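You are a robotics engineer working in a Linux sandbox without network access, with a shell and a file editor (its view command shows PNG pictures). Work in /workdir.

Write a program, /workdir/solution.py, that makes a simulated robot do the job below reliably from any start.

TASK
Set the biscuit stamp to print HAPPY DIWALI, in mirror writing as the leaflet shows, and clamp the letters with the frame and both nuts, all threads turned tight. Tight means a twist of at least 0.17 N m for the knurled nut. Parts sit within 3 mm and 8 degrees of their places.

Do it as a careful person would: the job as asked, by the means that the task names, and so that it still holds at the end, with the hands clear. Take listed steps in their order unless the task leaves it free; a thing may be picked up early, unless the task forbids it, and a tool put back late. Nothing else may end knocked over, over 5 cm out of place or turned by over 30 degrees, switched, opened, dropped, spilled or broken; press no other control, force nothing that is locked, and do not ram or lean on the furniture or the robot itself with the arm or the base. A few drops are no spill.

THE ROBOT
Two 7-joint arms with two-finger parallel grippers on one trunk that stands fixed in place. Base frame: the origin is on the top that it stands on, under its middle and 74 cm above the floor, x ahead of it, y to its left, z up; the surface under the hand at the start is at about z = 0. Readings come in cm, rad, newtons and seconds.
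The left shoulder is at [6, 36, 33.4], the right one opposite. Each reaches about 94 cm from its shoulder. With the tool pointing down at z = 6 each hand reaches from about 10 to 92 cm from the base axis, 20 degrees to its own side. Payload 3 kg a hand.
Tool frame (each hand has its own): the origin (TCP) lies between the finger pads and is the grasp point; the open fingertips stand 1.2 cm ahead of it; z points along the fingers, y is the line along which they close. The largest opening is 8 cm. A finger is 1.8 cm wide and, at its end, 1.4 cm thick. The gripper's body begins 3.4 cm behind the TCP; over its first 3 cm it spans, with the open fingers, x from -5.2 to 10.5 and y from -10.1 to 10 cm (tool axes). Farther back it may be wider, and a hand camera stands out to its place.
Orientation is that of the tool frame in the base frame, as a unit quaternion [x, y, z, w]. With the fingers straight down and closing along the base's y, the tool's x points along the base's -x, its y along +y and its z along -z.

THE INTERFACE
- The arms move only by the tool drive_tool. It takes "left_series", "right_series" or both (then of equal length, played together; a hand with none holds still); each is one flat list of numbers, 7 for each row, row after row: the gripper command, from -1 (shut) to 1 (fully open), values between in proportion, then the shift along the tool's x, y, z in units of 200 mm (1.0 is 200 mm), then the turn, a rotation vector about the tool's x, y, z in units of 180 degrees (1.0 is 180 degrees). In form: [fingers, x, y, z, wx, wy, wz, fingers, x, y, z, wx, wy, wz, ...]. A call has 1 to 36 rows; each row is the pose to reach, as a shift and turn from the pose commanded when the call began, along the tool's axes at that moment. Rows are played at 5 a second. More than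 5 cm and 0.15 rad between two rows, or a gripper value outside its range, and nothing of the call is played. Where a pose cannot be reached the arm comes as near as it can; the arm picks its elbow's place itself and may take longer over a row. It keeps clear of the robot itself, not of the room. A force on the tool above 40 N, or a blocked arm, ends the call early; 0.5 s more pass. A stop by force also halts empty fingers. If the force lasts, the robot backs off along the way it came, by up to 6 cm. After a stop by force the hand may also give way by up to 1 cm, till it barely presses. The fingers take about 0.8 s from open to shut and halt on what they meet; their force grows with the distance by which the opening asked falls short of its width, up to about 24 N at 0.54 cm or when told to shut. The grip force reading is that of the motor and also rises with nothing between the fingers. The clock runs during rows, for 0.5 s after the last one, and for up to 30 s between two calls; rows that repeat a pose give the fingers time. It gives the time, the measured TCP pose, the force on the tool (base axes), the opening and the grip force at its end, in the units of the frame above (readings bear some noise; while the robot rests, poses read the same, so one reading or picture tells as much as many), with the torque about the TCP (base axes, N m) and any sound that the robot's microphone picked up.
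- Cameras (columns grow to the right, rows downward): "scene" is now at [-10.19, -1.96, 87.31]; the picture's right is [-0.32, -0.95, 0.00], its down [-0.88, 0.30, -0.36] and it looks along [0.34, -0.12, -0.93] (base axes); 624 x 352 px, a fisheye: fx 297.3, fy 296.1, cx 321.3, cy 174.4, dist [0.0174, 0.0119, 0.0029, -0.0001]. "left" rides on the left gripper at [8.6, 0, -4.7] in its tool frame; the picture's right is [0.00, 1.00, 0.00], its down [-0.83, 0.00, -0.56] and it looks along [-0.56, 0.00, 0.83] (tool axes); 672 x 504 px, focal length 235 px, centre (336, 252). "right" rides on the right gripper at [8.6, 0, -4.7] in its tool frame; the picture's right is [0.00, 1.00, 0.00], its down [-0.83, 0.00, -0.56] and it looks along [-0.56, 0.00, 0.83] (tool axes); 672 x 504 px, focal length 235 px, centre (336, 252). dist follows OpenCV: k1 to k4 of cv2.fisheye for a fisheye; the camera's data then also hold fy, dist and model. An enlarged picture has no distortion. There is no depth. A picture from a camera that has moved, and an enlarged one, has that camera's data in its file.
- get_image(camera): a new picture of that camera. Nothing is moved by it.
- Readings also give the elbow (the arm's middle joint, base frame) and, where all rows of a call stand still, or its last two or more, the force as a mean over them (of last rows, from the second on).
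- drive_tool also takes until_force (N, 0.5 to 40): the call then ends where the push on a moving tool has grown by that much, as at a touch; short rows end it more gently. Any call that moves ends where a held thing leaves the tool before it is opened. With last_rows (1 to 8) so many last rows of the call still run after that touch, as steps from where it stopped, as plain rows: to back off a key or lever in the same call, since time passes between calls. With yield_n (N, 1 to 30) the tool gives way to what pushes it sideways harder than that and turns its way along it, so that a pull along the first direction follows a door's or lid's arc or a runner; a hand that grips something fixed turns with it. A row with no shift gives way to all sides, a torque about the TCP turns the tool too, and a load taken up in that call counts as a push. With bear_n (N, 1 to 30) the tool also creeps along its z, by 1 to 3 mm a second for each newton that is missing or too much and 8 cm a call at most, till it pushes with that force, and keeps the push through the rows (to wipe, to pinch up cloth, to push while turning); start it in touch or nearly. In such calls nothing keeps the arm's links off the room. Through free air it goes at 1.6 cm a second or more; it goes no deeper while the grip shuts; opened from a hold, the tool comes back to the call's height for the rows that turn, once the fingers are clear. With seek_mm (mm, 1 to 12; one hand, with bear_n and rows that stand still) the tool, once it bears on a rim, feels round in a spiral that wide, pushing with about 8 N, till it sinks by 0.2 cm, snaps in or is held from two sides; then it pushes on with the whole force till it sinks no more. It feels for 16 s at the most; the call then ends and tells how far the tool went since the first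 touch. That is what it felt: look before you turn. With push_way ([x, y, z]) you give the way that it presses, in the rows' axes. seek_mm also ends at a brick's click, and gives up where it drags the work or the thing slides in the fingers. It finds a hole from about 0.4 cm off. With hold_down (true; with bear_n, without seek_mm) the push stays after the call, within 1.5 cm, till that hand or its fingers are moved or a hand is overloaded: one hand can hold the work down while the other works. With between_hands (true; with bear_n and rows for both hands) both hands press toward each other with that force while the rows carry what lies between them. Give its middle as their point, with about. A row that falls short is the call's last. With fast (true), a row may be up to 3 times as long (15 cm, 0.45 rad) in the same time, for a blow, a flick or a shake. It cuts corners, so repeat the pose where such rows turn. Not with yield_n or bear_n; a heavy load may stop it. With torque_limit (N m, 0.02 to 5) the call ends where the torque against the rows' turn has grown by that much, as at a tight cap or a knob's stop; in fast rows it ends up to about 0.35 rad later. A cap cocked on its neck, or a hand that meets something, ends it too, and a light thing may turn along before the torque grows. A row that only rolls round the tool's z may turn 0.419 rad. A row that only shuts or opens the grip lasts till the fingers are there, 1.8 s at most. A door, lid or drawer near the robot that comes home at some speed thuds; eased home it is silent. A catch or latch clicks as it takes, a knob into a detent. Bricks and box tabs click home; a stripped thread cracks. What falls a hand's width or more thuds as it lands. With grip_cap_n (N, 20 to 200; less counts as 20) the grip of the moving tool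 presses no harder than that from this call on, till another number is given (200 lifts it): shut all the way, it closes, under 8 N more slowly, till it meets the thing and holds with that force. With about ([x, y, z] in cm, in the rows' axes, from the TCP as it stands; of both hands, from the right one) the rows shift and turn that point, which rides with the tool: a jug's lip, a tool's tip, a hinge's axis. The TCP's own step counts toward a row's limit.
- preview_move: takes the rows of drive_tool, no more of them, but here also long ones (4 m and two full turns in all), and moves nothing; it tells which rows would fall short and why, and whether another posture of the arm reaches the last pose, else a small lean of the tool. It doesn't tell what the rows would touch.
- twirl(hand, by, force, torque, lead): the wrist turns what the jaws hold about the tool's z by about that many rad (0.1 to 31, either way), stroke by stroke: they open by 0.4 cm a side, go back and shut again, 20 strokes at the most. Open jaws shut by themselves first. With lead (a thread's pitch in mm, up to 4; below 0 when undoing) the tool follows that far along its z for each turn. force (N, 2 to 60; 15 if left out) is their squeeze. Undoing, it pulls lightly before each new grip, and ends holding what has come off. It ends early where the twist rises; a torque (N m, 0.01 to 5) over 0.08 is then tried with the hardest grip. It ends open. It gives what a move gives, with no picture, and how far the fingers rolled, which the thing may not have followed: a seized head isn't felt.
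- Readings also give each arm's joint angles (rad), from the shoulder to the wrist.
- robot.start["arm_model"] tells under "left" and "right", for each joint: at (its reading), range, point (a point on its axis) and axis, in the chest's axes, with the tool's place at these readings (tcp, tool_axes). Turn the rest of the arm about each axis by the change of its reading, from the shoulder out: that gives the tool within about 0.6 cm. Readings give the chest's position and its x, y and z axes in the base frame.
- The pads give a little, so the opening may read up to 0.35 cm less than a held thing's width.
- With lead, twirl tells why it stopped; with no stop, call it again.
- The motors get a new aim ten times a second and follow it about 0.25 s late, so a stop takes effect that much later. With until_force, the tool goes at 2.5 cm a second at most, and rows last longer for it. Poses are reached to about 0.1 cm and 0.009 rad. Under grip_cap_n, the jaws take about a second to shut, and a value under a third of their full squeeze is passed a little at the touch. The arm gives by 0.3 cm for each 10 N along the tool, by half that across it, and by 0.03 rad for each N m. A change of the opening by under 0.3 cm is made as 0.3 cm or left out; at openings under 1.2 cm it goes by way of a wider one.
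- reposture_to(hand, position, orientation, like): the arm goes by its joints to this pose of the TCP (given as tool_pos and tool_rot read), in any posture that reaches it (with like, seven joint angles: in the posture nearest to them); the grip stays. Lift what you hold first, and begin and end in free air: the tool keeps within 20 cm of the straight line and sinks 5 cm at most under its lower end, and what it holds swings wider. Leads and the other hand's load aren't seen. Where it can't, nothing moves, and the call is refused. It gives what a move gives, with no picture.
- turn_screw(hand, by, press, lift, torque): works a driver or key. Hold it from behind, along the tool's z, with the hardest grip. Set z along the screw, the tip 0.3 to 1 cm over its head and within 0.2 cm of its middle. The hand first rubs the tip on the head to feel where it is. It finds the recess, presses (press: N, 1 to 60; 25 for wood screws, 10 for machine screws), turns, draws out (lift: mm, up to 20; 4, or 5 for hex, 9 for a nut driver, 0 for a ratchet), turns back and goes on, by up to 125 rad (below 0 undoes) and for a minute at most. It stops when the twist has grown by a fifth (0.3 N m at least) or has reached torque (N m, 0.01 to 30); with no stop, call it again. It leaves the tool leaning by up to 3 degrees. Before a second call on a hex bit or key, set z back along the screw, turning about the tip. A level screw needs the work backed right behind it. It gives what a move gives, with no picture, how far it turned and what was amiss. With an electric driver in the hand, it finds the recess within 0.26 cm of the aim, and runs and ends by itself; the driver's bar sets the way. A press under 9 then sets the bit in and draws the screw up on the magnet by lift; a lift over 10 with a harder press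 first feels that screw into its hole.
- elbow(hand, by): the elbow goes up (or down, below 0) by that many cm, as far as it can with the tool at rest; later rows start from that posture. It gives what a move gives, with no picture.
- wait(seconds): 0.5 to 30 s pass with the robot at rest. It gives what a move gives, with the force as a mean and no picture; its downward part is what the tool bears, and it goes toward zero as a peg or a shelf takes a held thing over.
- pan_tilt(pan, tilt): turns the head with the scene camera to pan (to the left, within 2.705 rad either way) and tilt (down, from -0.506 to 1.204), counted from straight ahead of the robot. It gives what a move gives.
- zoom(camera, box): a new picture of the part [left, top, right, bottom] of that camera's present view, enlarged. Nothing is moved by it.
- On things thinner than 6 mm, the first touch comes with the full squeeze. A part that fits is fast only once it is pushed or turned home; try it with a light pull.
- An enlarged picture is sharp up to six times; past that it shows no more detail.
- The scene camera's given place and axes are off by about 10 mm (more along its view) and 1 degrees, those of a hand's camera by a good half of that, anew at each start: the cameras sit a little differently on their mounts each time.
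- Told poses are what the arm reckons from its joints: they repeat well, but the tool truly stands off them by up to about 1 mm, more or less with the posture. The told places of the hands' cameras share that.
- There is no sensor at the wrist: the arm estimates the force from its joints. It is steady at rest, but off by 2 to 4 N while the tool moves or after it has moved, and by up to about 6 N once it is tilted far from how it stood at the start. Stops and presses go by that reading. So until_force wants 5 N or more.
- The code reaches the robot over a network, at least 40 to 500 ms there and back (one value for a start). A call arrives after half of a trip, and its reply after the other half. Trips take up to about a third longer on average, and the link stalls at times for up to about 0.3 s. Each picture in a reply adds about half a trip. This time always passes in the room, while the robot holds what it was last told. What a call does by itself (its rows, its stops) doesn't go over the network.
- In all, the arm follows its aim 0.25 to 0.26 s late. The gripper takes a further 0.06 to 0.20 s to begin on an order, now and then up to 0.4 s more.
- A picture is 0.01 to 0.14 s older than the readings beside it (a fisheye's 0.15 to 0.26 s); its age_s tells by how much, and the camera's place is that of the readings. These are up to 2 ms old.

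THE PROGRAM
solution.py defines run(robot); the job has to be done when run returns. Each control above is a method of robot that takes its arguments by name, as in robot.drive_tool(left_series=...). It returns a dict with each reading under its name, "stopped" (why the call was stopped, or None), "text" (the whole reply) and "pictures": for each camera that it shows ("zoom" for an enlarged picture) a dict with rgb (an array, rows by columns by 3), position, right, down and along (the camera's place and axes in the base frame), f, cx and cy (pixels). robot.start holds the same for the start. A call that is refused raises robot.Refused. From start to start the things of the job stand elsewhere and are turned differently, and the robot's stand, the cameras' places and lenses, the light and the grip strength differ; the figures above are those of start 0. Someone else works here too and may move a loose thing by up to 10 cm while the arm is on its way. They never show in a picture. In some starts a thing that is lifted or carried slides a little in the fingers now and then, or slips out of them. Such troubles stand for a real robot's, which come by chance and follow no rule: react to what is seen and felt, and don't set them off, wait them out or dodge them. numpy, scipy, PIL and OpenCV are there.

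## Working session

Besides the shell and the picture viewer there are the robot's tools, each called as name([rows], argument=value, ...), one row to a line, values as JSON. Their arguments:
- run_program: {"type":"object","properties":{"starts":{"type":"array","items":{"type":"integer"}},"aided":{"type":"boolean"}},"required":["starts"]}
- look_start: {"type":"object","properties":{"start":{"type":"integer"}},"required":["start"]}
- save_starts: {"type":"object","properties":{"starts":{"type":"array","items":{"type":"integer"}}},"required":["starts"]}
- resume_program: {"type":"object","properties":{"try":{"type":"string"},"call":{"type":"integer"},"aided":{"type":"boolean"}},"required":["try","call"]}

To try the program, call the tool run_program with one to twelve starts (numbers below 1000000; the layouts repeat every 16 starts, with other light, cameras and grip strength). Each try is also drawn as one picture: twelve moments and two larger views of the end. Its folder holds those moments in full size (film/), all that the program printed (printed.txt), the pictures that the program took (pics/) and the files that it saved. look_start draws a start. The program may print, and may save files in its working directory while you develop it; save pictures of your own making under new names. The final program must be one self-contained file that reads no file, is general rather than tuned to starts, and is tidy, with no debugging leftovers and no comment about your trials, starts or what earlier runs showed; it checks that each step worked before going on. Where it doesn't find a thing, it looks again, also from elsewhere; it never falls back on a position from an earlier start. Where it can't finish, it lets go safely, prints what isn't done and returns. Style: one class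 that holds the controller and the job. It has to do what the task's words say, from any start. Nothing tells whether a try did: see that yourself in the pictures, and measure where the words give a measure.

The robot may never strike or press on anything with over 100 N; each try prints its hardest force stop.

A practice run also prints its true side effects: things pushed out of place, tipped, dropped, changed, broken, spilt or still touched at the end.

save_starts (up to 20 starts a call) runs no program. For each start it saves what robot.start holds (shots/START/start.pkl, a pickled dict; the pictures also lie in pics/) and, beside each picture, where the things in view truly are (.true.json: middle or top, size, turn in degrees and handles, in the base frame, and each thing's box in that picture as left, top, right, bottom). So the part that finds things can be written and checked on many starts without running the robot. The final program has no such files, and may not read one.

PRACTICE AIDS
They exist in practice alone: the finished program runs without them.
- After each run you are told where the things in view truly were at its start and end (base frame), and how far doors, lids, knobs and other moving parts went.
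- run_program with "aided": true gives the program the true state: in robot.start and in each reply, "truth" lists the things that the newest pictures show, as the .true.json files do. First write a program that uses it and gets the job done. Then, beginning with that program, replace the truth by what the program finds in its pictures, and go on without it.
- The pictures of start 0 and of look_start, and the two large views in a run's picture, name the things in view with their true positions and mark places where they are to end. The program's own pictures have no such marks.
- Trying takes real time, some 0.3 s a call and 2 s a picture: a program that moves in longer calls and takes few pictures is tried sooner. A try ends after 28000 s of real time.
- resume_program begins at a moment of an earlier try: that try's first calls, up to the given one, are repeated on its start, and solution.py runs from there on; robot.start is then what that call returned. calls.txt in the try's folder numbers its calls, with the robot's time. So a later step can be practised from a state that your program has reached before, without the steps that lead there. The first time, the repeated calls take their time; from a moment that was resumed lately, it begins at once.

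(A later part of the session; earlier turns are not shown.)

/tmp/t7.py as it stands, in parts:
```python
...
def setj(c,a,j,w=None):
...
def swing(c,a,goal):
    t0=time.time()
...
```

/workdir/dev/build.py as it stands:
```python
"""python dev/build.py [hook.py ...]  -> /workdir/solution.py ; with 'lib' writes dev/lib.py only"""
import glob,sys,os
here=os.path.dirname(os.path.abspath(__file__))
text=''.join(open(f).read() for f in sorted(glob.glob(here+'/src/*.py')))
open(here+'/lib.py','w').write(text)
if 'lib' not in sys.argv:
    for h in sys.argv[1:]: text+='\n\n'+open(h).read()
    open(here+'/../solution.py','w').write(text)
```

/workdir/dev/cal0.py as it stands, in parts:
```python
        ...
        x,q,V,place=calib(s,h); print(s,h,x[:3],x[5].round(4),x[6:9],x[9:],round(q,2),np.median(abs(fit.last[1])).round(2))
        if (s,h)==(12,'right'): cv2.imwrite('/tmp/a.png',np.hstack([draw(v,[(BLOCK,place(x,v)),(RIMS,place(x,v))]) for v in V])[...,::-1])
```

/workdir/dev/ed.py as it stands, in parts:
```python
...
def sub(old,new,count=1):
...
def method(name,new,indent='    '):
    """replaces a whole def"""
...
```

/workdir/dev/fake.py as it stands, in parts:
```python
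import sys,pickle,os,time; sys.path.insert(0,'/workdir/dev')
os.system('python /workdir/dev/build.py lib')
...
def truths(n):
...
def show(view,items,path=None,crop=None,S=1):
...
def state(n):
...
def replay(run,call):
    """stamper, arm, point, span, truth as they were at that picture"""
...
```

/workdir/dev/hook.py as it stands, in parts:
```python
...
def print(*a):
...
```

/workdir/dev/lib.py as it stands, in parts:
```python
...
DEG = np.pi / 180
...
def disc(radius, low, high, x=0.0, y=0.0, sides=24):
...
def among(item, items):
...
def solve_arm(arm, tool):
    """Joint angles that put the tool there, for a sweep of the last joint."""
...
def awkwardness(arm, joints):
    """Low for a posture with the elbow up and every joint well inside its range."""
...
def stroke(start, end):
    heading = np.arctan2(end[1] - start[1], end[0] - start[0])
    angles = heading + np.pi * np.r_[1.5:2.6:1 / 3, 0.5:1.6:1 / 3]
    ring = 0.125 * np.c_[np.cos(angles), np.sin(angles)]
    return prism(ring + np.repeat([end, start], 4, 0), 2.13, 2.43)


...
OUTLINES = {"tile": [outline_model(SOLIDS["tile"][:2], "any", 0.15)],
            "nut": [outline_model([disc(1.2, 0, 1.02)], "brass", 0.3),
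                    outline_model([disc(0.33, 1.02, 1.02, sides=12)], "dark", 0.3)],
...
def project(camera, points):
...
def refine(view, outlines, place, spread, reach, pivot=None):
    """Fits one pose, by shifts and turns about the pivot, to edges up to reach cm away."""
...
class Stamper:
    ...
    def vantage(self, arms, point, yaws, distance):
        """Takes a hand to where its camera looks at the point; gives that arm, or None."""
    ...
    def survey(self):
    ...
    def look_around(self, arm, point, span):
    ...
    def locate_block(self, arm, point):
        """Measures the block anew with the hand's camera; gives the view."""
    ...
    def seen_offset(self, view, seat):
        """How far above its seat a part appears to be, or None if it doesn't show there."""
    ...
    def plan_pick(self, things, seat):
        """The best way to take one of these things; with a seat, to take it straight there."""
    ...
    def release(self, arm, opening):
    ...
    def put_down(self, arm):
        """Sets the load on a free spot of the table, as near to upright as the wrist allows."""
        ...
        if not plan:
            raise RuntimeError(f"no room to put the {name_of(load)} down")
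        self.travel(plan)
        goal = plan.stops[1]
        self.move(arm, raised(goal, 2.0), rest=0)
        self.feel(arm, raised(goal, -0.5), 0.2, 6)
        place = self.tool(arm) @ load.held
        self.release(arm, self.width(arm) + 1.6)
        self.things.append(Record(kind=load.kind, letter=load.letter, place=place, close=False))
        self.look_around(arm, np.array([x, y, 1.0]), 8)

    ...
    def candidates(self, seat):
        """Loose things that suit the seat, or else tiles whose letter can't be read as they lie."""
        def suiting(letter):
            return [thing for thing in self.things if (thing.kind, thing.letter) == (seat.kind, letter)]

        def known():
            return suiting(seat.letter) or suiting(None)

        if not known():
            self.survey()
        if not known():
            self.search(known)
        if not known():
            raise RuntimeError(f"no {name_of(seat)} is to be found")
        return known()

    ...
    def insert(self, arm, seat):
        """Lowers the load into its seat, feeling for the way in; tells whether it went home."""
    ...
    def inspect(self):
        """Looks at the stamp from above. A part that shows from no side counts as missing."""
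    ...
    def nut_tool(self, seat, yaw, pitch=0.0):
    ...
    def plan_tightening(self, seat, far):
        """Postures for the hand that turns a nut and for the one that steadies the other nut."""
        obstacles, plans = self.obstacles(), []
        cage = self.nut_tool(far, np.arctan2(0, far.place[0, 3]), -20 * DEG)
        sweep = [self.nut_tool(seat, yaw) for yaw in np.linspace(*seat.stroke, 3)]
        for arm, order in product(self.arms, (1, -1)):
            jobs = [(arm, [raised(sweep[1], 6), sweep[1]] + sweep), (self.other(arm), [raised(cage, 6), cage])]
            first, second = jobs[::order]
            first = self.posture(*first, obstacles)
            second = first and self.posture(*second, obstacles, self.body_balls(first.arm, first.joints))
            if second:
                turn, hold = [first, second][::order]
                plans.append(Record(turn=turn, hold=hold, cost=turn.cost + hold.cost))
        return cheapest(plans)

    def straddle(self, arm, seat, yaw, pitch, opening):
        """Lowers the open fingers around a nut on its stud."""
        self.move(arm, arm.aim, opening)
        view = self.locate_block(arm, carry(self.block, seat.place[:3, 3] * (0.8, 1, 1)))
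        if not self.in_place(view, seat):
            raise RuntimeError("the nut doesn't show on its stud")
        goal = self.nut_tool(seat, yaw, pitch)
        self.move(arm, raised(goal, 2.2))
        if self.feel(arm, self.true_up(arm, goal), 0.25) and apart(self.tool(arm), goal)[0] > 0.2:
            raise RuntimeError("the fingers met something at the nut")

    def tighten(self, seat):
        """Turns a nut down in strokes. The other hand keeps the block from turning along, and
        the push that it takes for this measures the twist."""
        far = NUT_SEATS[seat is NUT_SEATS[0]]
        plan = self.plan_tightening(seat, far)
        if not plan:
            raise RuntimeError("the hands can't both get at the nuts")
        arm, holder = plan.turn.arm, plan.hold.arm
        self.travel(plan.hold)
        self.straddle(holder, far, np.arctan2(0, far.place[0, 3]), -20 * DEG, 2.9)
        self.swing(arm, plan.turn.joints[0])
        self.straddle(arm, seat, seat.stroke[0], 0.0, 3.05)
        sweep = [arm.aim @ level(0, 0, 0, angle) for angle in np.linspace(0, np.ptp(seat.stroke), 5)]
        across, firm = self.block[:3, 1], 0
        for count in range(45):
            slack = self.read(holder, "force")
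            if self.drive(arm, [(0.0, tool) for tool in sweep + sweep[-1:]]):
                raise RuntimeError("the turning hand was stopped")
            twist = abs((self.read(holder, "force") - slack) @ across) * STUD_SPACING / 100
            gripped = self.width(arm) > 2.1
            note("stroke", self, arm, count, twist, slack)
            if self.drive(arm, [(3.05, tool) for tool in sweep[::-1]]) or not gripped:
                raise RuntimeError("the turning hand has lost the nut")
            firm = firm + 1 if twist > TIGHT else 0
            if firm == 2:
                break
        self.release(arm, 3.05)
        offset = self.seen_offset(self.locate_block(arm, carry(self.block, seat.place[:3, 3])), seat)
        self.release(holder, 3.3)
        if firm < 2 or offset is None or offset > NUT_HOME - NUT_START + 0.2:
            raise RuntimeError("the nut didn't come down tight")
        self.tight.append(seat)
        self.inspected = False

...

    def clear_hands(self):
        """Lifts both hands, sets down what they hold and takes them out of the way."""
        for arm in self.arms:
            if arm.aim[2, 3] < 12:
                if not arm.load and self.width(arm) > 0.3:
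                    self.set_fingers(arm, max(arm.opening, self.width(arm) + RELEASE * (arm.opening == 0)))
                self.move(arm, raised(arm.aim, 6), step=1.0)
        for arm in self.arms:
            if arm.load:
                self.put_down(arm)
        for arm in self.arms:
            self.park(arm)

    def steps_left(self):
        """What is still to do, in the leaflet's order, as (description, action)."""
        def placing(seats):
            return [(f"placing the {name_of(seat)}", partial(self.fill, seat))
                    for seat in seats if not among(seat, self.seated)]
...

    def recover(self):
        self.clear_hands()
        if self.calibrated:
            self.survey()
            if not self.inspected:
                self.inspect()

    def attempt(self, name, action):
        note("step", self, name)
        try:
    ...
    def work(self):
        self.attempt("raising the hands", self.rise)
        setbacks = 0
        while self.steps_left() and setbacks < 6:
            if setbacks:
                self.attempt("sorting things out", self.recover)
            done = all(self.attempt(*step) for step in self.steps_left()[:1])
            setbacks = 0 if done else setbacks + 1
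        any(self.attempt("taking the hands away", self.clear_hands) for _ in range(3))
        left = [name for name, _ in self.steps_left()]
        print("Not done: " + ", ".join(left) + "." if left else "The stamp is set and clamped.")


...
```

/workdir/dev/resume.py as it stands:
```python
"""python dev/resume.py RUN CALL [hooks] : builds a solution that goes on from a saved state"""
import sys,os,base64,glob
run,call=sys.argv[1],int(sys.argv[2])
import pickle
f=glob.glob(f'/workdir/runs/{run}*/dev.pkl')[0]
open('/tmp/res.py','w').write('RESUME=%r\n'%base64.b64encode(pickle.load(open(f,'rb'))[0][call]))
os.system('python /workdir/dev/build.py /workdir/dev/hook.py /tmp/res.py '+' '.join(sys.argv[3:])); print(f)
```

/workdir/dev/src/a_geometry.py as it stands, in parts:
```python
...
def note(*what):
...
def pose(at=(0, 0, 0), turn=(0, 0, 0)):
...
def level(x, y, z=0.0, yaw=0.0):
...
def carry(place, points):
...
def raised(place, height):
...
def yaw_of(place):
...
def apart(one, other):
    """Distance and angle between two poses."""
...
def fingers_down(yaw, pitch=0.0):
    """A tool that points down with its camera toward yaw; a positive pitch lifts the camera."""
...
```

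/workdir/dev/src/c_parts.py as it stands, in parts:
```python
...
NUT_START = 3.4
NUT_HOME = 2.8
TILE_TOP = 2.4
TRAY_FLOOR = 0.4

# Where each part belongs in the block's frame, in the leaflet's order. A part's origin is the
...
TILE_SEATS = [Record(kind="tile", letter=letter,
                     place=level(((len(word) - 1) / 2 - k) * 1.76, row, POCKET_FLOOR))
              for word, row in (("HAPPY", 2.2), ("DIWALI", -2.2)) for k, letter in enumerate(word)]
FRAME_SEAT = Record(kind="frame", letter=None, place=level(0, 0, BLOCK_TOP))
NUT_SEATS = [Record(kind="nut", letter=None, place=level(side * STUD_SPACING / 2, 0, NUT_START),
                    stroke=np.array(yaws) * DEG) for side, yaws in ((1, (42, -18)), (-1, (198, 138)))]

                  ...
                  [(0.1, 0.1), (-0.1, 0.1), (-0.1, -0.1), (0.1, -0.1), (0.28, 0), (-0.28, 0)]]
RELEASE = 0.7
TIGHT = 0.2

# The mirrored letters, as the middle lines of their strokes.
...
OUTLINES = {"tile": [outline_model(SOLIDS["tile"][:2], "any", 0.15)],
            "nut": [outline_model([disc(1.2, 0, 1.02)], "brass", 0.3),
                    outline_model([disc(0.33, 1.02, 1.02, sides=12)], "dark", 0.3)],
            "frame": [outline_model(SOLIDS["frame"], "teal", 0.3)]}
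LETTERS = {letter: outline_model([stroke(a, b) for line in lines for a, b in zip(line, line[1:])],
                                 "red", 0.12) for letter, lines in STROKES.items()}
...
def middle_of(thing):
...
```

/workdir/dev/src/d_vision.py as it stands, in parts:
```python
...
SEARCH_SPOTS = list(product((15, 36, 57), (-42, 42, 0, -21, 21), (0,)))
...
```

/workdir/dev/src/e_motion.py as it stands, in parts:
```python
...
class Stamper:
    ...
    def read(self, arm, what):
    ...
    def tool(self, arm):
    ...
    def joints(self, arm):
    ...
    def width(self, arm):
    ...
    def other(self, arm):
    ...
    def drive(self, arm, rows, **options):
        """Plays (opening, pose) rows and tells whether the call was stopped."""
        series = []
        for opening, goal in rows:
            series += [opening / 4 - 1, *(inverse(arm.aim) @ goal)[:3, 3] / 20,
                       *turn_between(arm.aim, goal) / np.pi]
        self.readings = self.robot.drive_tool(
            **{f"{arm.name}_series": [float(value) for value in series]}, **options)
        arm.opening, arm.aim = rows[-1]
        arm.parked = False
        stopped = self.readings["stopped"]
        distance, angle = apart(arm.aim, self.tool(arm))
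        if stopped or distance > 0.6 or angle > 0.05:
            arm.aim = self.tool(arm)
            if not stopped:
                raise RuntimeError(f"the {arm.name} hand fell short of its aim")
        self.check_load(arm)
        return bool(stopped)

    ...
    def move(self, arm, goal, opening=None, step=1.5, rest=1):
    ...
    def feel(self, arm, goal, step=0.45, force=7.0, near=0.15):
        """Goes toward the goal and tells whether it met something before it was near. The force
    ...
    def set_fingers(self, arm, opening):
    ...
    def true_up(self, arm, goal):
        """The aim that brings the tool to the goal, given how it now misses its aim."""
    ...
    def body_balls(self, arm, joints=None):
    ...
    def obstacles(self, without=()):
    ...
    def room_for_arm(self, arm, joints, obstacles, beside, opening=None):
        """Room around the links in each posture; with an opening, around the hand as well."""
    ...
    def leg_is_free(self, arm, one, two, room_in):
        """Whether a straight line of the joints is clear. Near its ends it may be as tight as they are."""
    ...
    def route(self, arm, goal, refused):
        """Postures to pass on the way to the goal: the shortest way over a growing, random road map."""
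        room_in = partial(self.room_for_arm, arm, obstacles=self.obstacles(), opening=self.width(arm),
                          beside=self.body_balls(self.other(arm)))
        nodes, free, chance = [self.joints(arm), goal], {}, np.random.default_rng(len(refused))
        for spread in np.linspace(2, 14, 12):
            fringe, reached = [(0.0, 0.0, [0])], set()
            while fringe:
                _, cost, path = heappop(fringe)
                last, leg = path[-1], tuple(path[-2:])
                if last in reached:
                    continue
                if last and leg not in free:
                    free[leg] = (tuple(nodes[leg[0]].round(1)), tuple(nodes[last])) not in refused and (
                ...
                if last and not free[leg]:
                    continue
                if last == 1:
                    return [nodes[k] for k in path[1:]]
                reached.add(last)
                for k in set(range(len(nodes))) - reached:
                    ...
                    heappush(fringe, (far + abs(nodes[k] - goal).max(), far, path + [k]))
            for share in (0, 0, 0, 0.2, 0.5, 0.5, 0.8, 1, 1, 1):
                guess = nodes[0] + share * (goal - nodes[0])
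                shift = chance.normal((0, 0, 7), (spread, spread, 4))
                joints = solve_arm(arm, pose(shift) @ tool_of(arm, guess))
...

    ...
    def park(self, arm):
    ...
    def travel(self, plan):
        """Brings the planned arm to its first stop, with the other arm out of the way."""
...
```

```bash
cd /workdir; cat > /tmp/q4.py <<'E'
import sys; sys.argv=sys.argv[:1]
exec(open('/tmp/t7.py').read())
c=state(12)
for a in c.arms:
    j=solve_arm(a,level(42,a.shoulder[1],50)@fingers_down(np.pi)); a.rest=j[awkwardness(a,j).argmin()]; setj(c,a,a.rest,3.0); a.parked=True
th=[t for t in c.things if np.linalg.norm(middle_of(t)[:2]-(10,0))<2]
print(th[0].letter,middle_of(th[0]),yaw_of(th[0].place)/DEG)
p=c.plan_pick(th,None); a=p.arm
print(a.name,p.joints,p.stops[0])
O=c.obstacles(); B=c.body_balls(c.other(a))
for w in (1,3,7): print(w,c.room_for_arm(a,p.joints[0],O,B,w))
for sh in [(0,0,3),(0,0,6),(0,0,12),(3,0,3),(6,0,6),(10,0,5),(15,0,10),(5,-5,5)]:
    J=solve_arm(a,pose(sh)@p.stops[0]); j=J[abs(J-p.joints[0]).sum(1).argmin()]
    print(sh,j,c.room_for_arm(a,j,O,B,3.0),c.leg_is_free(a,j,p.joints[0],lambda q:c.room_for_arm(a,q,O,B,3.0)),c.leg_is_free(a,j,a.rest,lambda q:c.room_for_arm(a,q,O,B,3.0)))
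E
python /tmp/q4.py
```

```text
I [10.2  -0.44  1.22] -140.47876602094698
left [[ 1.    0.17  0.26  2.63  0.71  0.7  -2.61]
 [ 0.85  0.28  0.45  2.63  0.71  0.57 -2.61]
 [ 0.78  0.38  0.5   2.62  0.68  0.49 -2.61]] [[ 0.86 -0.1  -0.5  12.29]
 [-0.08 -1.    0.05 -0.64]
 [-0.5   0.   -0.87  8.17]
 [ 0.    0.    0.    1.  ]]
1 [3.]
3 [3.]
7 [3.]
(0, 0, 3) [ 1.12  0.07  0.13  2.64  0.69  0.78 -2.57] [3.] True True
(0, 0, 6) [ 0.33 -0.02  0.91  2.64  0.67  0.87 -2.53] [3.] True True
(0, 0, 12) [ 0.89 -0.18  0.33  2.63  0.62  1.04 -2.45] [3.] True True
(3, 0, 3) [ 0.8   0.1   0.37  2.61  0.6   0.8  -2.57] [3.] True True
(6, 0, 6) [ 1.    0.04  0.1   2.56  0.55  0.92 -2.57] [3.] True True
(10, 0, 5) [ 0.89  0.12  0.12  2.49  0.5   0.93 -2.61] [3.] True True
(15, 0, 10) [ 1.02  0.07 -0.12  2.38  0.43  1.11 -2.61] [3.] True True
(5, -5, 5) [ 0.88  0.17  0.29  2.44  0.54  0.88 -2.49] [3.] True True
```

```bash
cd /workdir; python - <<'E'
import sys; sys.path.insert(0,'dev')
from ed import *
sub("""            for share in (0, 0, 0, 0.2, 0.5, 0.5, 0.8, 1, 1, 1):
                guess = nodes[0] + share * (goal - nodes[0])
""","""            for one, two in product((nodes[0], goal), (nodes[0], goal) * 2 + (arm.rest,) * 2):
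                guess = one + chance.random() * (two - one)
""")
sub("np.linspace(2, 14, 12)","np.linspace(2, 14, 16)")
method('straddle','''
    def nut_height(self, arm, seat):
        """How far a nut is still from home, as the hand's camera sees it."""
        view = self.locate_block(arm, carry(self.block, seat.place[:3, 3] * (0.8, 1, 1)))
        offset = self.seen_offset(view, seat)
        if offset is None or offset > 0.25:
            raise RuntimeError("the nut doesn't show on its stud")
        return offset + NUT_START - NUT_HOME

    def straddle(self, arm, seat, yaw, pitch):
        """Lowers the open fingers around a nut on its stud."""
        self.move(arm, arm.aim, NUT_CLEAR + 0.2)
        self.nut_height(arm, seat)
        goal = self.nut_tool(seat, yaw, pitch)
        self.move(arm, raised(goal, 2.2))
        if self.feel(arm, self.true_up(arm, goal), 0.25) and apart(self.tool(arm), goal)[0] > 0.2:
            raise RuntimeError("the fingers met something at the nut")

    def run_down(self, arm, seat, at_yaw):
        """Spins a nut down in strokes with a light grip, until it is all but home."""
        sweep = [at_yaw(yaw) for yaw in np.linspace(*seat.stroke, 4)]
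        stroke = ([(NUT_CLEAR, tool) for tool in sweep[::-1] + sweep[:1]]
                  + [(NUT_HELD, tool) for tool in sweep + sweep[-1:]])
        before = np.inf
        while True:
            height = self.nut_height(arm, seat)
            count = int((height - 0.02) / THREAD * 2 * np.pi / np.ptp(seat.stroke))
            if count < 4:
                return
            if height > before - 0.03:
                raise RuntimeError("the nut doesn't go down its thread")
            self.move(arm, sweep[-1], NUT_HELD)
            for done in range(0, count, 3):
                if self.drive(arm, stroke * min(count - done, 3)) or self.width(arm) < NUT_HELD + 0.08:
                    raise RuntimeError("the turning hand has lost the nut")
            self.set_fingers(arm, NUT_CLEAR)
            self.move(arm, at_yaw(seat.stroke.mean()))
            before = height

    def twist_home(self, arm, seat, at_yaw):
        """Turns a nut until the wrist has twice felt the twist. The fingers stay square to the
        block, so that the nut can't roll out of them."""
        firm = 0
        for _ in range(16):
            self.move(arm, at_yaw(seat.outward + 0.3), NUT_CLEAR)
            self.readings = self.robot.twirl(hand=arm.name, by=0.6, lead=THREAD * 10, torque=TIGHT)
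            arm.aim, arm.opening = self.tool(arm), self.width(arm)
            firm += "rose to the torque" in self.readings["text"]
            note("twirl", firm, self.read(self.other(arm), "force"), self.readings["stopped"])
            if firm == 2:
                return
        raise RuntimeError("the nut doesn't come tight")
''')
method('tighten','''
    def tighten(self, seat):
        """Turns a nut tight, while the other hand keeps the block from turning along."""
        far = NUT_SEATS[seat is NUT_SEATS[0]]
        plan = self.plan_tightening(seat, far)
        if not plan:
            raise RuntimeError("the hands can't both get at the nuts")
        arm, holder = plan.turn.arm, plan.hold.arm
        self.travel(plan.hold)
        self.straddle(holder, far, far.outward, -20 * DEG)
        self.set_fingers(holder, NUT_CLEAR - 0.2)
        self.swing(arm, plan.turn.joints[0])
        self.straddle(arm, seat, seat.stroke.mean(), 0.0)
        centred = arm.aim

        def at_yaw(yaw):
            return centred @ level(0, 0, 0, seat.stroke.mean() - yaw)

        self.set_fingers(arm, NUT_HELD)
        self.set_fingers(arm, NUT_CLEAR)
        self.run_down(arm, seat, at_yaw)
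        self.twist_home(arm, seat, at_yaw)
        self.move(arm, centred, NUT_CLEAR + 0.2)
        self.release(arm, arm.opening)
        if self.nut_height(arm, seat) > 0.12:
            raise RuntimeError("the nut has jammed above the frame")
        self.tight.append(seat)
        self.inspected = False
        self.park(arm)
        self.release(holder, NUT_CLEAR + 0.2)
''')
sub("np.arctan2(0, far.place[0, 3])","far.outward")
sub("""                    stroke=np.array(yaws) * DEG) for side, yaws in ((1, (42, -18)), (-1, (198, 138)))]""",
"""                    outward=np.arctan2(0, side), stroke=np.array(yaws) * DEG)
             for side, yaws in ((1, (42, -18)), (-1, (198, 138)))]""")
sub("""RELEASE = 0.7
TIGHT = 0.2
""","""
# Openings: how much the fingers open to let go, and how wide they stand on and off a nut.
RELEASE = 0.7
NUT_HELD = 2.15
NUT_CLEAR = 3.05
""")
sub("NUT_HOME = 2.8\n","NUT_HOME = 2.8\nTHREAD = 0.1\nTIGHT = 0.22\n")
E
(OMP_NUM_THREADS=1 python /tmp/t7.py 0 1 2 3 4 5 6 7 > /tmp/o1 2>&1 & sleep 2; OMP_NUM_THREADS=1 python /tmp/t7.py 8 9 10 11 12 13 14 15 > /tmp/o2 2>&1; wait); cat /tmp/o1 /tmp/o2 | grep -o "^[0-9]* [0-9]*s\|[^ ]*NOWAY[^ ]*\|[^ ]*([0-9]*s)[^ ]*\|Error.*" | tr '\n' ' '
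```

```text
0 4s 1 5s 2 10s 3 5s 4 6s 5 3s 6 7s 7 5s 8 4s 9 5s 10 6s 11 4s 12 5s 13 7s 14 5s 15 4s 
```

```bash
cd /workdir; grep -h "seen" runs/019_start*/printed.txt | awk '{print $NF, $0}' | sort -n | head -24 | cut -c1-100; grep -n "seen I" runs/019_start*/printed.txt | awk '$NF<0.62' | cut -c1-120
```

```text
0.5 [204 306s] seen I tile [-0.01  0.   -0.05] 0.5
0.51 [561 904s] seen I tile [-0.   -0.02  0.42] 0.51
0.55 [325 490s] seen I tile [ 0.01 -0.   -0.15] 0.55
0.55 [444 675s] seen nut [-0.01  0.01 -0.02] 0.55
0.56 [564 909s] seen I tile [ 0.01  0.   -0.18] 0.56
0.57 [564 909s] seen I tile [-0.    0.02 -0.07] 0.57
0.58 [561 904s] seen L tile [-0.01  0.    0.01] 0.58
0.59 [561 904s] seen frame [ 0.02 -0.02 -0.01] 0.59
0.6 [154 195s] seen Y tile [ 0.02 -0.01 -0.12] 0.6
0.6 [572 925s] seen nut [-0.02 -0.   -0.59] 0.6
0.61 [329 496s] seen I tile [-0.02 -0.   -0.01] 0.61
0.63 [790 1362s] seen nut [-0.01 -0.   -0.6 ] 0.63
0.64 [371 561s] seen frame [0.03 0.04 0.01] 0.64
0.64 [694 1161s] seen nut [-0.02  0.   -0.61] 0.64
0.65 [228 333s] seen I tile [ 0.02  0.   -0.11] 0.65
0.65 [272 407s] seen A tile [ 0.04  0.04 -0.35] 0.65
0.65 [561 904s] seen A tile [-0.02  0.01  0.  ] 0.65
0.65 [561 904s] seen I tile [-0.02 -0.01  0.25] 0.65
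0.66 [351 526s] seen I tile [ 0.01 -0.   -0.02] 0.66
0.66 [668 1126s] seen nut [-0.03 -0.   -0.59] 0.66
0.66 [92 110s] seen A tile [-0.01  0.02  0.07] 0.66
0.67 [307 391s] seen A tile [-0.06 -0.02 -0.02] 0.67
0.67 [329 496s] seen A tile [-0.03  0.02  0.31] 0.67
0.67 [540 878s] seen nut [-0.02 -0.01 -0.6 ] 0.67
runs/019_start1/printed.txt:165:[325 490s] seen I tile [ 0.01 -0.   -0.15] 0.55
runs/019_start1/printed.txt:178:[329 496s] seen I tile [-0.02 -0.   -0.01] 0.61
runs/019_start8/printed.txt:93:[204 306s] seen I tile [-0.01  0.   -0.05] 0.5
runs/019_start8/printed.txt:305:[561 904s] seen I tile [-0.   -0.02  0.42] 0.51
runs/019_start8/printed.txt:310:[564 909s] seen I tile [-0.    0.02 -0.07] 0.57
runs/019_start8/printed.txt:311:[564 909s] seen I tile [ 0.01  0.   -0.18] 0.56
```

```bash
cd /workdir; cat > /tmp/q5.py <<'E'
import sys; sys.path.insert(0,'/workdir/dev')
from fake import *
ims=[]
for run,call,k in (('019_start8',204,6),('019_start8',561,6),('019_start1',325,10),('019_start8',272,8),('019_start8',572,13),('019_start8',444,13)):
    c,arm,p,span,T=replay(run,call)
    v=c.locate_block(arm,p)
    s=(TILE_SEATS+[FRAME_SEAT]+NUT_SEATS)[k]
    O=[LETTERS[s.letter]] if s.letter else OUTLINES[s.kind]
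    pl,q=max([refine(v,O,raised(c.block@s.place,up),(0.03,0.03,0.3,0.005,0.005,0.02),0.25) for up in (0,-.6,.6)],key=lambda e:e[1])
    S=4
    im=show(v,[(o,pl) for o in O],S=S); u=(project(v,carry(pl,(0,0,2.3 if s.letter else .5)))*S).astype(int)
    im=cv2.copyMakeBorder(im,200,200,200,200,0)[u[1]:u[1]+400,u[0]:u[0]+400]; ims.append(im); print(q)
cv2.imwrite('/tmp/a.png',np.vstack([np.hstack(ims[:3]),np.hstack(ims[3:])])[...,::-1])
E
python /tmp/q5.py
```

```text
0.5
0.6521739363670349
0.550000011920929Traceback (most recent call last):
  File "/tmp/q5.py", line 5, in <module>
    c,arm,p,span,T=replay(run,call)
                   ~~~~~~^^^^^^^^^^
  File "/workdir/dev/fake.py", line 50, in replay
    k,d,name,point,span,truth=pickle.loads(devpkl(run)[1][call])
                                           ~~~~~~~~~~~~~~^^^^^^
KeyError: 272
```

View /tmp/a.png

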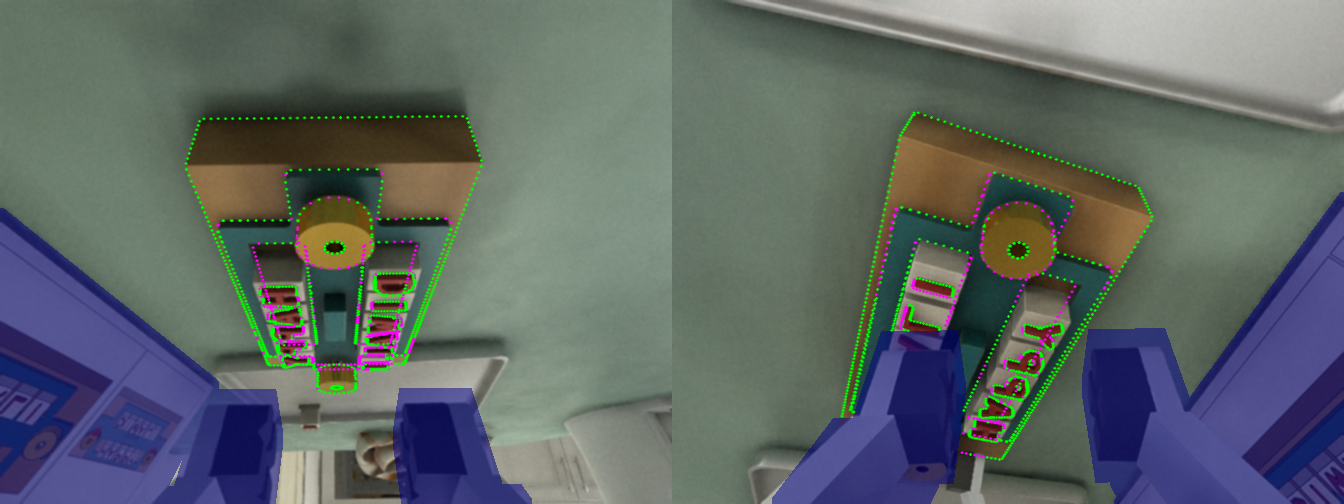

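```bash
cd /workdir; sed -i "s/('019_start8',272,8)/('019_start1',329,10)/" /tmp/q5.py; python /tmp/q5.py
```

```text
0.5
0.6521739363670349
0.550000011920929
0.6097561120986938
0.5970149040222168
0.5522388219833374
```

View /tmp/a.png

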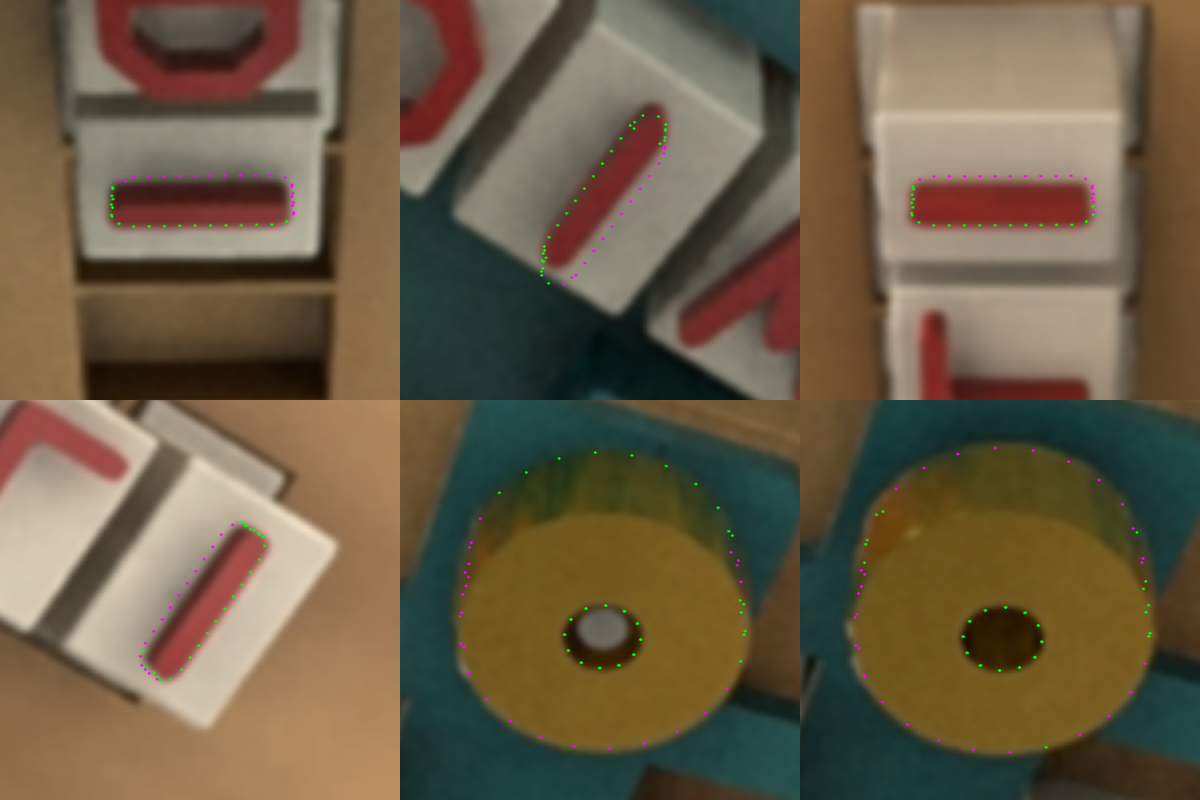

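```bash
cd /workdir; cat > /tmp/t8.py <<'E'
"""scene survey regression"""
import sys; sys.path.insert(0,'/workdir/dev')
from fake import *
tot={}
for n in map(int,sys.argv[1:]):
    c=state(n); c.things=[]; c.survey(); T=[t for t in truths(n) if any(k in t['name'] for k in('tile','nut','teal'))]; out=[]; used=set()
    for th in c.things:
        C=[(np.linalg.norm((middle_of(th)-t['centre'])[:2]),i) for i,t in enumerate(T) if {'tile':'tile','nut':'nut','frame':'teal'}[th.kind] in t['name']]
        d,i=min(C); nm=T[i]['name'].split()[1].upper() if th.kind=='tile' else None
        k='ghost' if d>1.5 else 'ok' if nm==th.letter else 'unread' if th.letter is None else 'WRONG'
        if d<=1.5: used.add(i)
        tot[k]=tot.get(k,0)+1
        if k!='ok': out.append(f'{k}:{th.letter or th.kind}/{nm}')
    miss=[T[i]['name'] for i in range(len(T)) if i not in used]; tot['miss']=tot.get('miss',0)+len(miss)
    print(n,out,miss)
print(tot)
E
cat > /tmp/t9.py <<'E'
"""seen quality of seated parts on recorded views"""
import sys; sys.path.insert(0,'/workdir/dev')
from fake import *
import lib,re
Q={}
for run in ('019_start8','019_start1'):
    calls=sorted({int(m) for m in re.findall(r'\[(\d+) \d+s\] seen',open(f'/workdir/runs/{run}/printed.txt').read())})
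    for call in calls:
        try: c,arm,p,span,T=replay(run,call)
        except KeyError: continue
        v=c.locate_block(arm,p); near=sorted(c.seated,key=lambda s:np.linalg.norm(carry(c.block,s.place[:3,3])-p))[:2]
        for s in near:
            def q(O,pl): return max(refine(v,O,raised(pl,up),(0.03,0.03,0.3,0.005,0.005,0.02),0.25)[1] for up in (0,-.6,.6))
            if s.letter:
                Q.setdefault(s.letter,[]).append(q([LETTERS[s.letter]],c.block@s.place))
                Q.setdefault('wrong',[]).append(max(q([LETTERS[l]],c.block@s.place) for l in 'HAPYDIWL' if l!=s.letter))
            else: Q.setdefault(s.kind,[]).append(q(OUTLINES[s.kind],c.block@s.place))
        for s in [s for s in TILE_SEATS+[FRAME_SEAT]+NUT_SEATS if not among(s,c.seated)][::4]:
            Q.setdefault('empty'+s.kind,[]).append(q([LETTERS[s.letter]] if s.letter else OUTLINES[s.kind],c.block@s.place))
for k,v in Q.items(): print(k,len(v),np.percentile(v,[0,20,50,100]),end='; ')
E
export OMP_NUM_THREADS=1
python /tmp/t8.py $(seq 0 15) | tail -1
python - <<'E'
import sys; sys.path.insert(0,'dev')
from ed import *
sub("ring = 0.125 * np.c_","ring = 0.105 * np.c_")
sub("[disc(1.2, 0, 1.02)]","[disc(1.235, 0, 1.02)]")
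E
python /tmp/t8.py $(seq 0 15) > /tmp/o1 & sleep 1; python /tmp/t9.py; wait; cat /tmp/o1
```

```text
{'ok': 252, 'miss': 1, 'ghost': 1, 'WRONG': 1, 'unread': 1}
H 7 [0.96 0.98 0.98 0.99]; wrong 66 [0.32 0.52 0.63 1.  ]; emptytile 40 [0.   0.02 0.2  0.36]; emptynut 12 [0.   0.01 0.08 0.34]; A 10 [0.87 0.95 0.96 1.  ]; P 15 [0.83 0.91 0.94 0.99]; emptyframe 10 [0.03 0.09 0.11 0.14]; Y 2 [0.97 0.97 0.98 1.  ]; D 8 [0.92 0.96 0.97 0.99]; I 13 [0.66 0.98 1.   1.  ]; W 7 [0.85 0.92 0.96 0.99]; L 4 [0.99 1.   1.   1.  ]; frame 3 [0.59 0.61 0.64 0.69]; nut 11 [0.62 0.71 0.81 0.88]; 0 [] []
1 [] []
2 [] []
3 [] []
4 [] []
5 [] []
6 [] []
7 [] []
8 [] []
9 [] ['knurled nut']
10 [] []
11 ['ghost:E/H', 'WRONG:Y/L'] []
12 [] []
13 ['unread:tile/W'] []
14 [] []
15 [] []
{'ok': 252, 'miss': 1, 'ghost': 1, 'WRONG': 1, 'unread': 1}
```

```bash
cd /workdir; python - <<'E'
import sys; sys.path.insert(0,'dev')
from ed import *
method('search','''
    def search(self, kind, enough):
        """Looks with the hands until enough() holds: first where a part was lost and at parts
        that were only seen from afar, then over the whole table, from two sides."""
        spots = sorted(SEARCH_SPOTS, key=lambda spot: spot not in self.unseen)
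        if self.lost_at is not None:
            first = (*self.lost_at[:2], 0)
            spots = [first] + sorted(spots, key=lambda spot: np.linalg.norm(np.subtract(spot, first)))
        doubtful = sorted((thing for thing in self.things if thing.kind == kind and not thing.close),
                          key=lambda thing: thing.quality)
        tours = [(middle_of(thing), 0, 15) for thing in doubtful[:3]] + [
            (spot, side, 25) for group in (spots[:3], spots[3:]) for side in (0, 1) for spot in group]
        for spot, side, distance in tours:
            spot = np.array(spot, float)
            yaws = np.array((0, 45, 90, 315)) * np.sign(spot[1] or 1) * -1 + 180 * side
            arm = self.vantage(self.arms, spot, yaws, distance) or self.vantage(
                self.arms, spot, yaws + 180, distance)
            if arm:
                self.look_around(arm, spot, 0.6 * distance)
                if enough():
                    return
''')
sub("self.search(known)","self.search(seat.kind, known)")
sub("place=place, close=False))","place=place, close=False, quality=0))")
method('clear_hands','''
    def clear_hands(self):
        """Lifts both hands off the work and takes them out of the way."""
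        for arm in self.arms:
            if arm.aim[2, 3] < 9:
                if not arm.load and self.width(arm) > 0.3:
                    self.set_fingers(arm, max(arm.opening, min(self.width(arm) + RELEASE, 8)))
                self.move(arm, raised(arm.aim, 9.5 - arm.aim[2, 3]), step=1.0)
        for arm in sorted(self.arms, key=lambda arm: -arm.aim[2, 3]):
            self.park(arm)

    def empty_hands(self):
        for arm in self.arms:
            if arm.load:
                self.put_down(arm)
        self.clear_hands()
''')
method('recover','''
    def recover(self):
        self.clear_hands()
        if self.calibrated:
            self.survey()
            self.empty_hands()
            if not self.inspected:
                self.inspect()
''')
sub('''any(self.attempt("taking the hands away", self.clear_hands) for _ in range(3))''','''for step in (self.clear_hands, self.empty_hands):
            any(self.attempt("taking the hands away", step) for _ in range(3))''')
E
cat > /tmp/job4.py <<'E'
def job(self):
    for arm in self.arms:
        j = solve_arm(arm, level(42, arm.shoulder[1], 50) @ fingers_down(np.pi)); arm.rest = j[awkwardness(arm, j).argmin()]; arm.parked = False
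    self.work()
E
python dev/resume.py 019_start8 436 /tmp/job4.py
```

```text
/workdir/runs/019_start8/dev.pkl
```

resume_program(try="019_start8", call=436, aided=true)

```text
start 8: the program ran to its end; ended at 1048 s after 97 calls; force stops 0; side effects: none; picture: runs/024_start8/film.png
truly, at the start (base frame, cm): stamp block middle [38.7, -3.0, 1.9], turned -96.0 degrees; letter h tile middle [38.2, 23.6, 1.6], turned -88.0 degrees; letter a tile middle [30.8, 16.5, 1.6], turned -100.0 degrees; letter p tile middle [27.1, -3.8, 1.2], turned 163.0 degrees; letter p tile middle [22.8, 11.5, 1.2], turned -5.0 degrees; letter d tile middle [57.7, 23.1, 1.2], turned -61.0 degrees; letter i tile middle [48.4, -9.5, 1.2], turned 83.0 degrees; letter w tile middle [30.7, -29.1, 1.6], turned -34.0 degrees; letter a tile middle [38.4, 18.4, 1.6], turned -88.0 degrees; letter l tile middle [41.7, -23.1, 1.6], turned 77.0 degrees; letter i tile middle [21.0, 2.4, 1.2], turned -8.0 degrees; teal frame middle [36.0, -44.2, 1.4], turned -169.0 degrees; knurled nut middle [43.3, -37.1, 0.9], turned -52.0 degrees; knurled nut middle [26.0, -13.0, 0.5], turned 92.0 degrees; letter e tile middle [44.4, 23.8, 1.6], turned -88.0 degrees; stamp leaflet middle [62.3, -5.1, 13.3], turned -89.0 degrees
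truly, at the end (base frame, cm): stamp block middle [38.8, -3.1, 1.9], turned -97.0 degrees; letter h tile middle [40.5, -6.9, 3.0], turned -97.0 degrees; letter a tile middle [36.7, -1.9, 3.0], turned -97.0 degrees; letter p tile middle [41.0, -3.4, 3.0], turned -97.0 degrees; letter p tile middle [41.2, -1.6, 3.0], turned -97.0 degrees; letter y tile middle [41.4, 0.1, 3.0], turned -97.0 degrees; letter d tile middle [36.1, -7.2, 3.0], turned -97.0 degrees; letter i tile middle [37.2, 1.6, 3.0], turned 83.0 degrees; letter w tile middle [36.5, -3.7, 3.0], turned -97.0 degrees; letter a tile middle [40.8, -5.1, 3.0], turned -97.0 degrees; letter l tile middle [37.0, -0.2, 3.0], turned -97.0 degrees; letter i tile middle [36.3, -5.4, 3.0], turned 83.0 degrees; teal frame middle [38.7, -3.1, 3.1], turned -97.0 degrees; knurled nut middle [39.7, 4.0, 3.3], turned 131.0 degrees; knurled nut middle [37.8, -10.3, 3.3], turned 112.0 degrees
The stamp is set and clamped.
```

```bash
cd /workdir; cut -c1-220 runs/024_start8/log.txt
```

```text
[437 663s] ===== raising the hands cpu0 pics0
[437 663s] ===== tightening a nut cpu0 pics0
[441 669s] block [-0.01  0.02  0.02] 0.15 q1.00 err[-0.    0.04]0.3
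[441 669s] seen nut [-0.    0.02  0.02] 0.63
[447 679s] block [-0.09 -0.25 -0.04] -0.25 q0.99 err[-0.09 -0.21]0.0
[447 679s] seen nut [-0.02  0.01  0.01] 0.89
[452 686s] block [ 0.03 -0.01  0.05] -0.09 q1.00 err[-0.06 -0.22]-0.1
[452 686s] seen nut [-0.  0. -0.] 0.73
[468 801s] block [-0.18 -0.18 -0.01] -0.43 q0.99 err[-0.14 -0.19]-0.5
[468 801s] seen nut [-0.02  0.   -0.56] 0.71
[470 810s] twirl 0 [-4.3 -0.1 -0.3] None
[472 824s] twirl 1 [-3.3  0.1 -0.6] the twist at the wrist rose to the torque asked for
[474 838s] twirl 2 [-3.4 -0.1 -0.4] the twist at the wrist rose to the torque asked for
[479 843s] block [ 0.12 -0.16 -0.  ] 0.41 q0.96 err[-0.12 -0.15]-0.1
[479 843s] seen nut [-0.02  0.01 -0.57] 0.86
[483 850s] ===== tightening a nut cpu1 pics5
[487 858s] block [ 0.01 -0.03  0.01] -0.02 q1.00 err[-0.12 -0.18]-0.1
[487 858s] seen nut [-0.02 -0.01 -0.58] 0.76
[493 868s] block [ 0.1   0.26 -0.01] 0.28 q0.95 err[-0.01  0.09]0.2
[493 868s] seen nut [ 0.01 -0.01  0.02] 0.7
[498 875s] block [-0.    0.04 -0.01] -0.14 q1.00 err[-0.02  0.13]0.0
[498 875s] seen nut [-0.   -0.01  0.05] 0.71
[515 999s] block [ 0.12  0.03 -0.01] -1.36 q1.00 err[0.   0.15]-0.3
[515 999s] seen nut [ 0.01 -0.01 -0.57] 0.71
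[517 1012s] twirl 1 [-0.2  1.1  0.2] the twist at the wrist rose to the torque asked for
[519 1025s] twirl 2 [0.1 1.1 0.8] the twist at the wrist rose to the torque asked for
[524 1030s] block [-0.03  0.01  0.02] 0.08 q0.97 err[-0.03  0.06]-0.2
[524 1030s] seen nut [-0.   -0.01 -0.63] 0.68
[528 1038s] ===== checking the stamp cpu2 pics10
[532 1045s] block [ 0.01 -0.03  0.01] -0.03 q0.99 err[-0.02  0.04]-0.3
[532 1045s] seen H tile [ 0.    0.04 -0.09] 0.99
[532 1045s] seen A tile [-0.02  0.02  0.06] 0.91
[532 1045s] seen P tile [-0.02  0.04  0.07] 0.94
[532 1045s] seen P tile [-0.02  0.03  0.04] 0.98
[532 1045s] seen Y tile [-0.    0.01  0.05] 0.96
[532 1045s] seen D tile [ 0.04  0.04 -0.  ] 1.0
[532 1045s] seen I tile [-0.02  0.04 -0.12] 1.0
[532 1045s] seen W tile [-0.05  0.05 -0.06] 0.98
[532 1045s] seen A tile [-0.04  0.04  0.02] 0.92
[532 1045s] seen L tile [-0.02  0.03  0.09] 0.86
[532 1045s] seen I tile [0.   0.03 0.19] 0.71
[532 1045s] seen frame [ 0.01 -0.01 -0.01] 0.73
[532 1045s] seen nut [-0.   -0.01 -0.55] 0.63
[532 1045s] seen nut [-0.    0.01 -0.61] 0.69
[532 1045s] ===== taking the hands away cpu2 pics11
[533 1048s] ===== taking the hands away cpu2 pics11
[533 1048s] !! The stamp is set and clamped.
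[533 1048s] END cpu2 pics11
```

```bash
cd /workdir; python - <<'E'
import sys; sys.path.insert(0,'dev')
from ed import *
sub('''            firm += "rose to the torque" in self.readings["text"]
            note("twirl", firm, self.read(self.other(arm), "force"), self.readings["stopped"])
''','''            stopped = self.readings["stopped"]
            note("twirl", firm, self.read(self.other(arm), "force"), stopped)
            if stopped and "torque" not in stopped:
                raise RuntimeError(f"the turning hand was stopped: {stopped}")
            firm += bool(stopped)
''')
E
cat > dev/digest.py <<'E'
"""python dev/digest.py RUNPREFIX : the unusual lines of each log"""
import sys,glob,re
for d in sorted(sum([glob.glob(f'/workdir/runs/{p}*') for p in sys.argv[1:]],[])):
    try: L=open(d+'/log.txt').read().split('\n')
    except OSError: continue
    print('##',d.split('/')[-1],L[-2][:60]); step=''; shown=''
    for l in L:
        if '=====' in l: step=re.sub(r' cpu.*','',l.replace('===== ','')); continue
        odd=any(k in l for k in ('!!','TOUCH','REFUSED','TEXT','STOP','STAGE','plan None','Error','File "',' IS ')) or (' insert ' in l and '(0, 0)' not in l)
        m=re.search(r' seen .* ([\d.]+)$',l)
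        if m and float(m[1])<0.55: odd=True
        if odd:
            if step!=shown: print(' >',step); shown=step
            print('    ',l[:170])
E
python dev/build.py dev/hook.py
```

```text
(no output)
```

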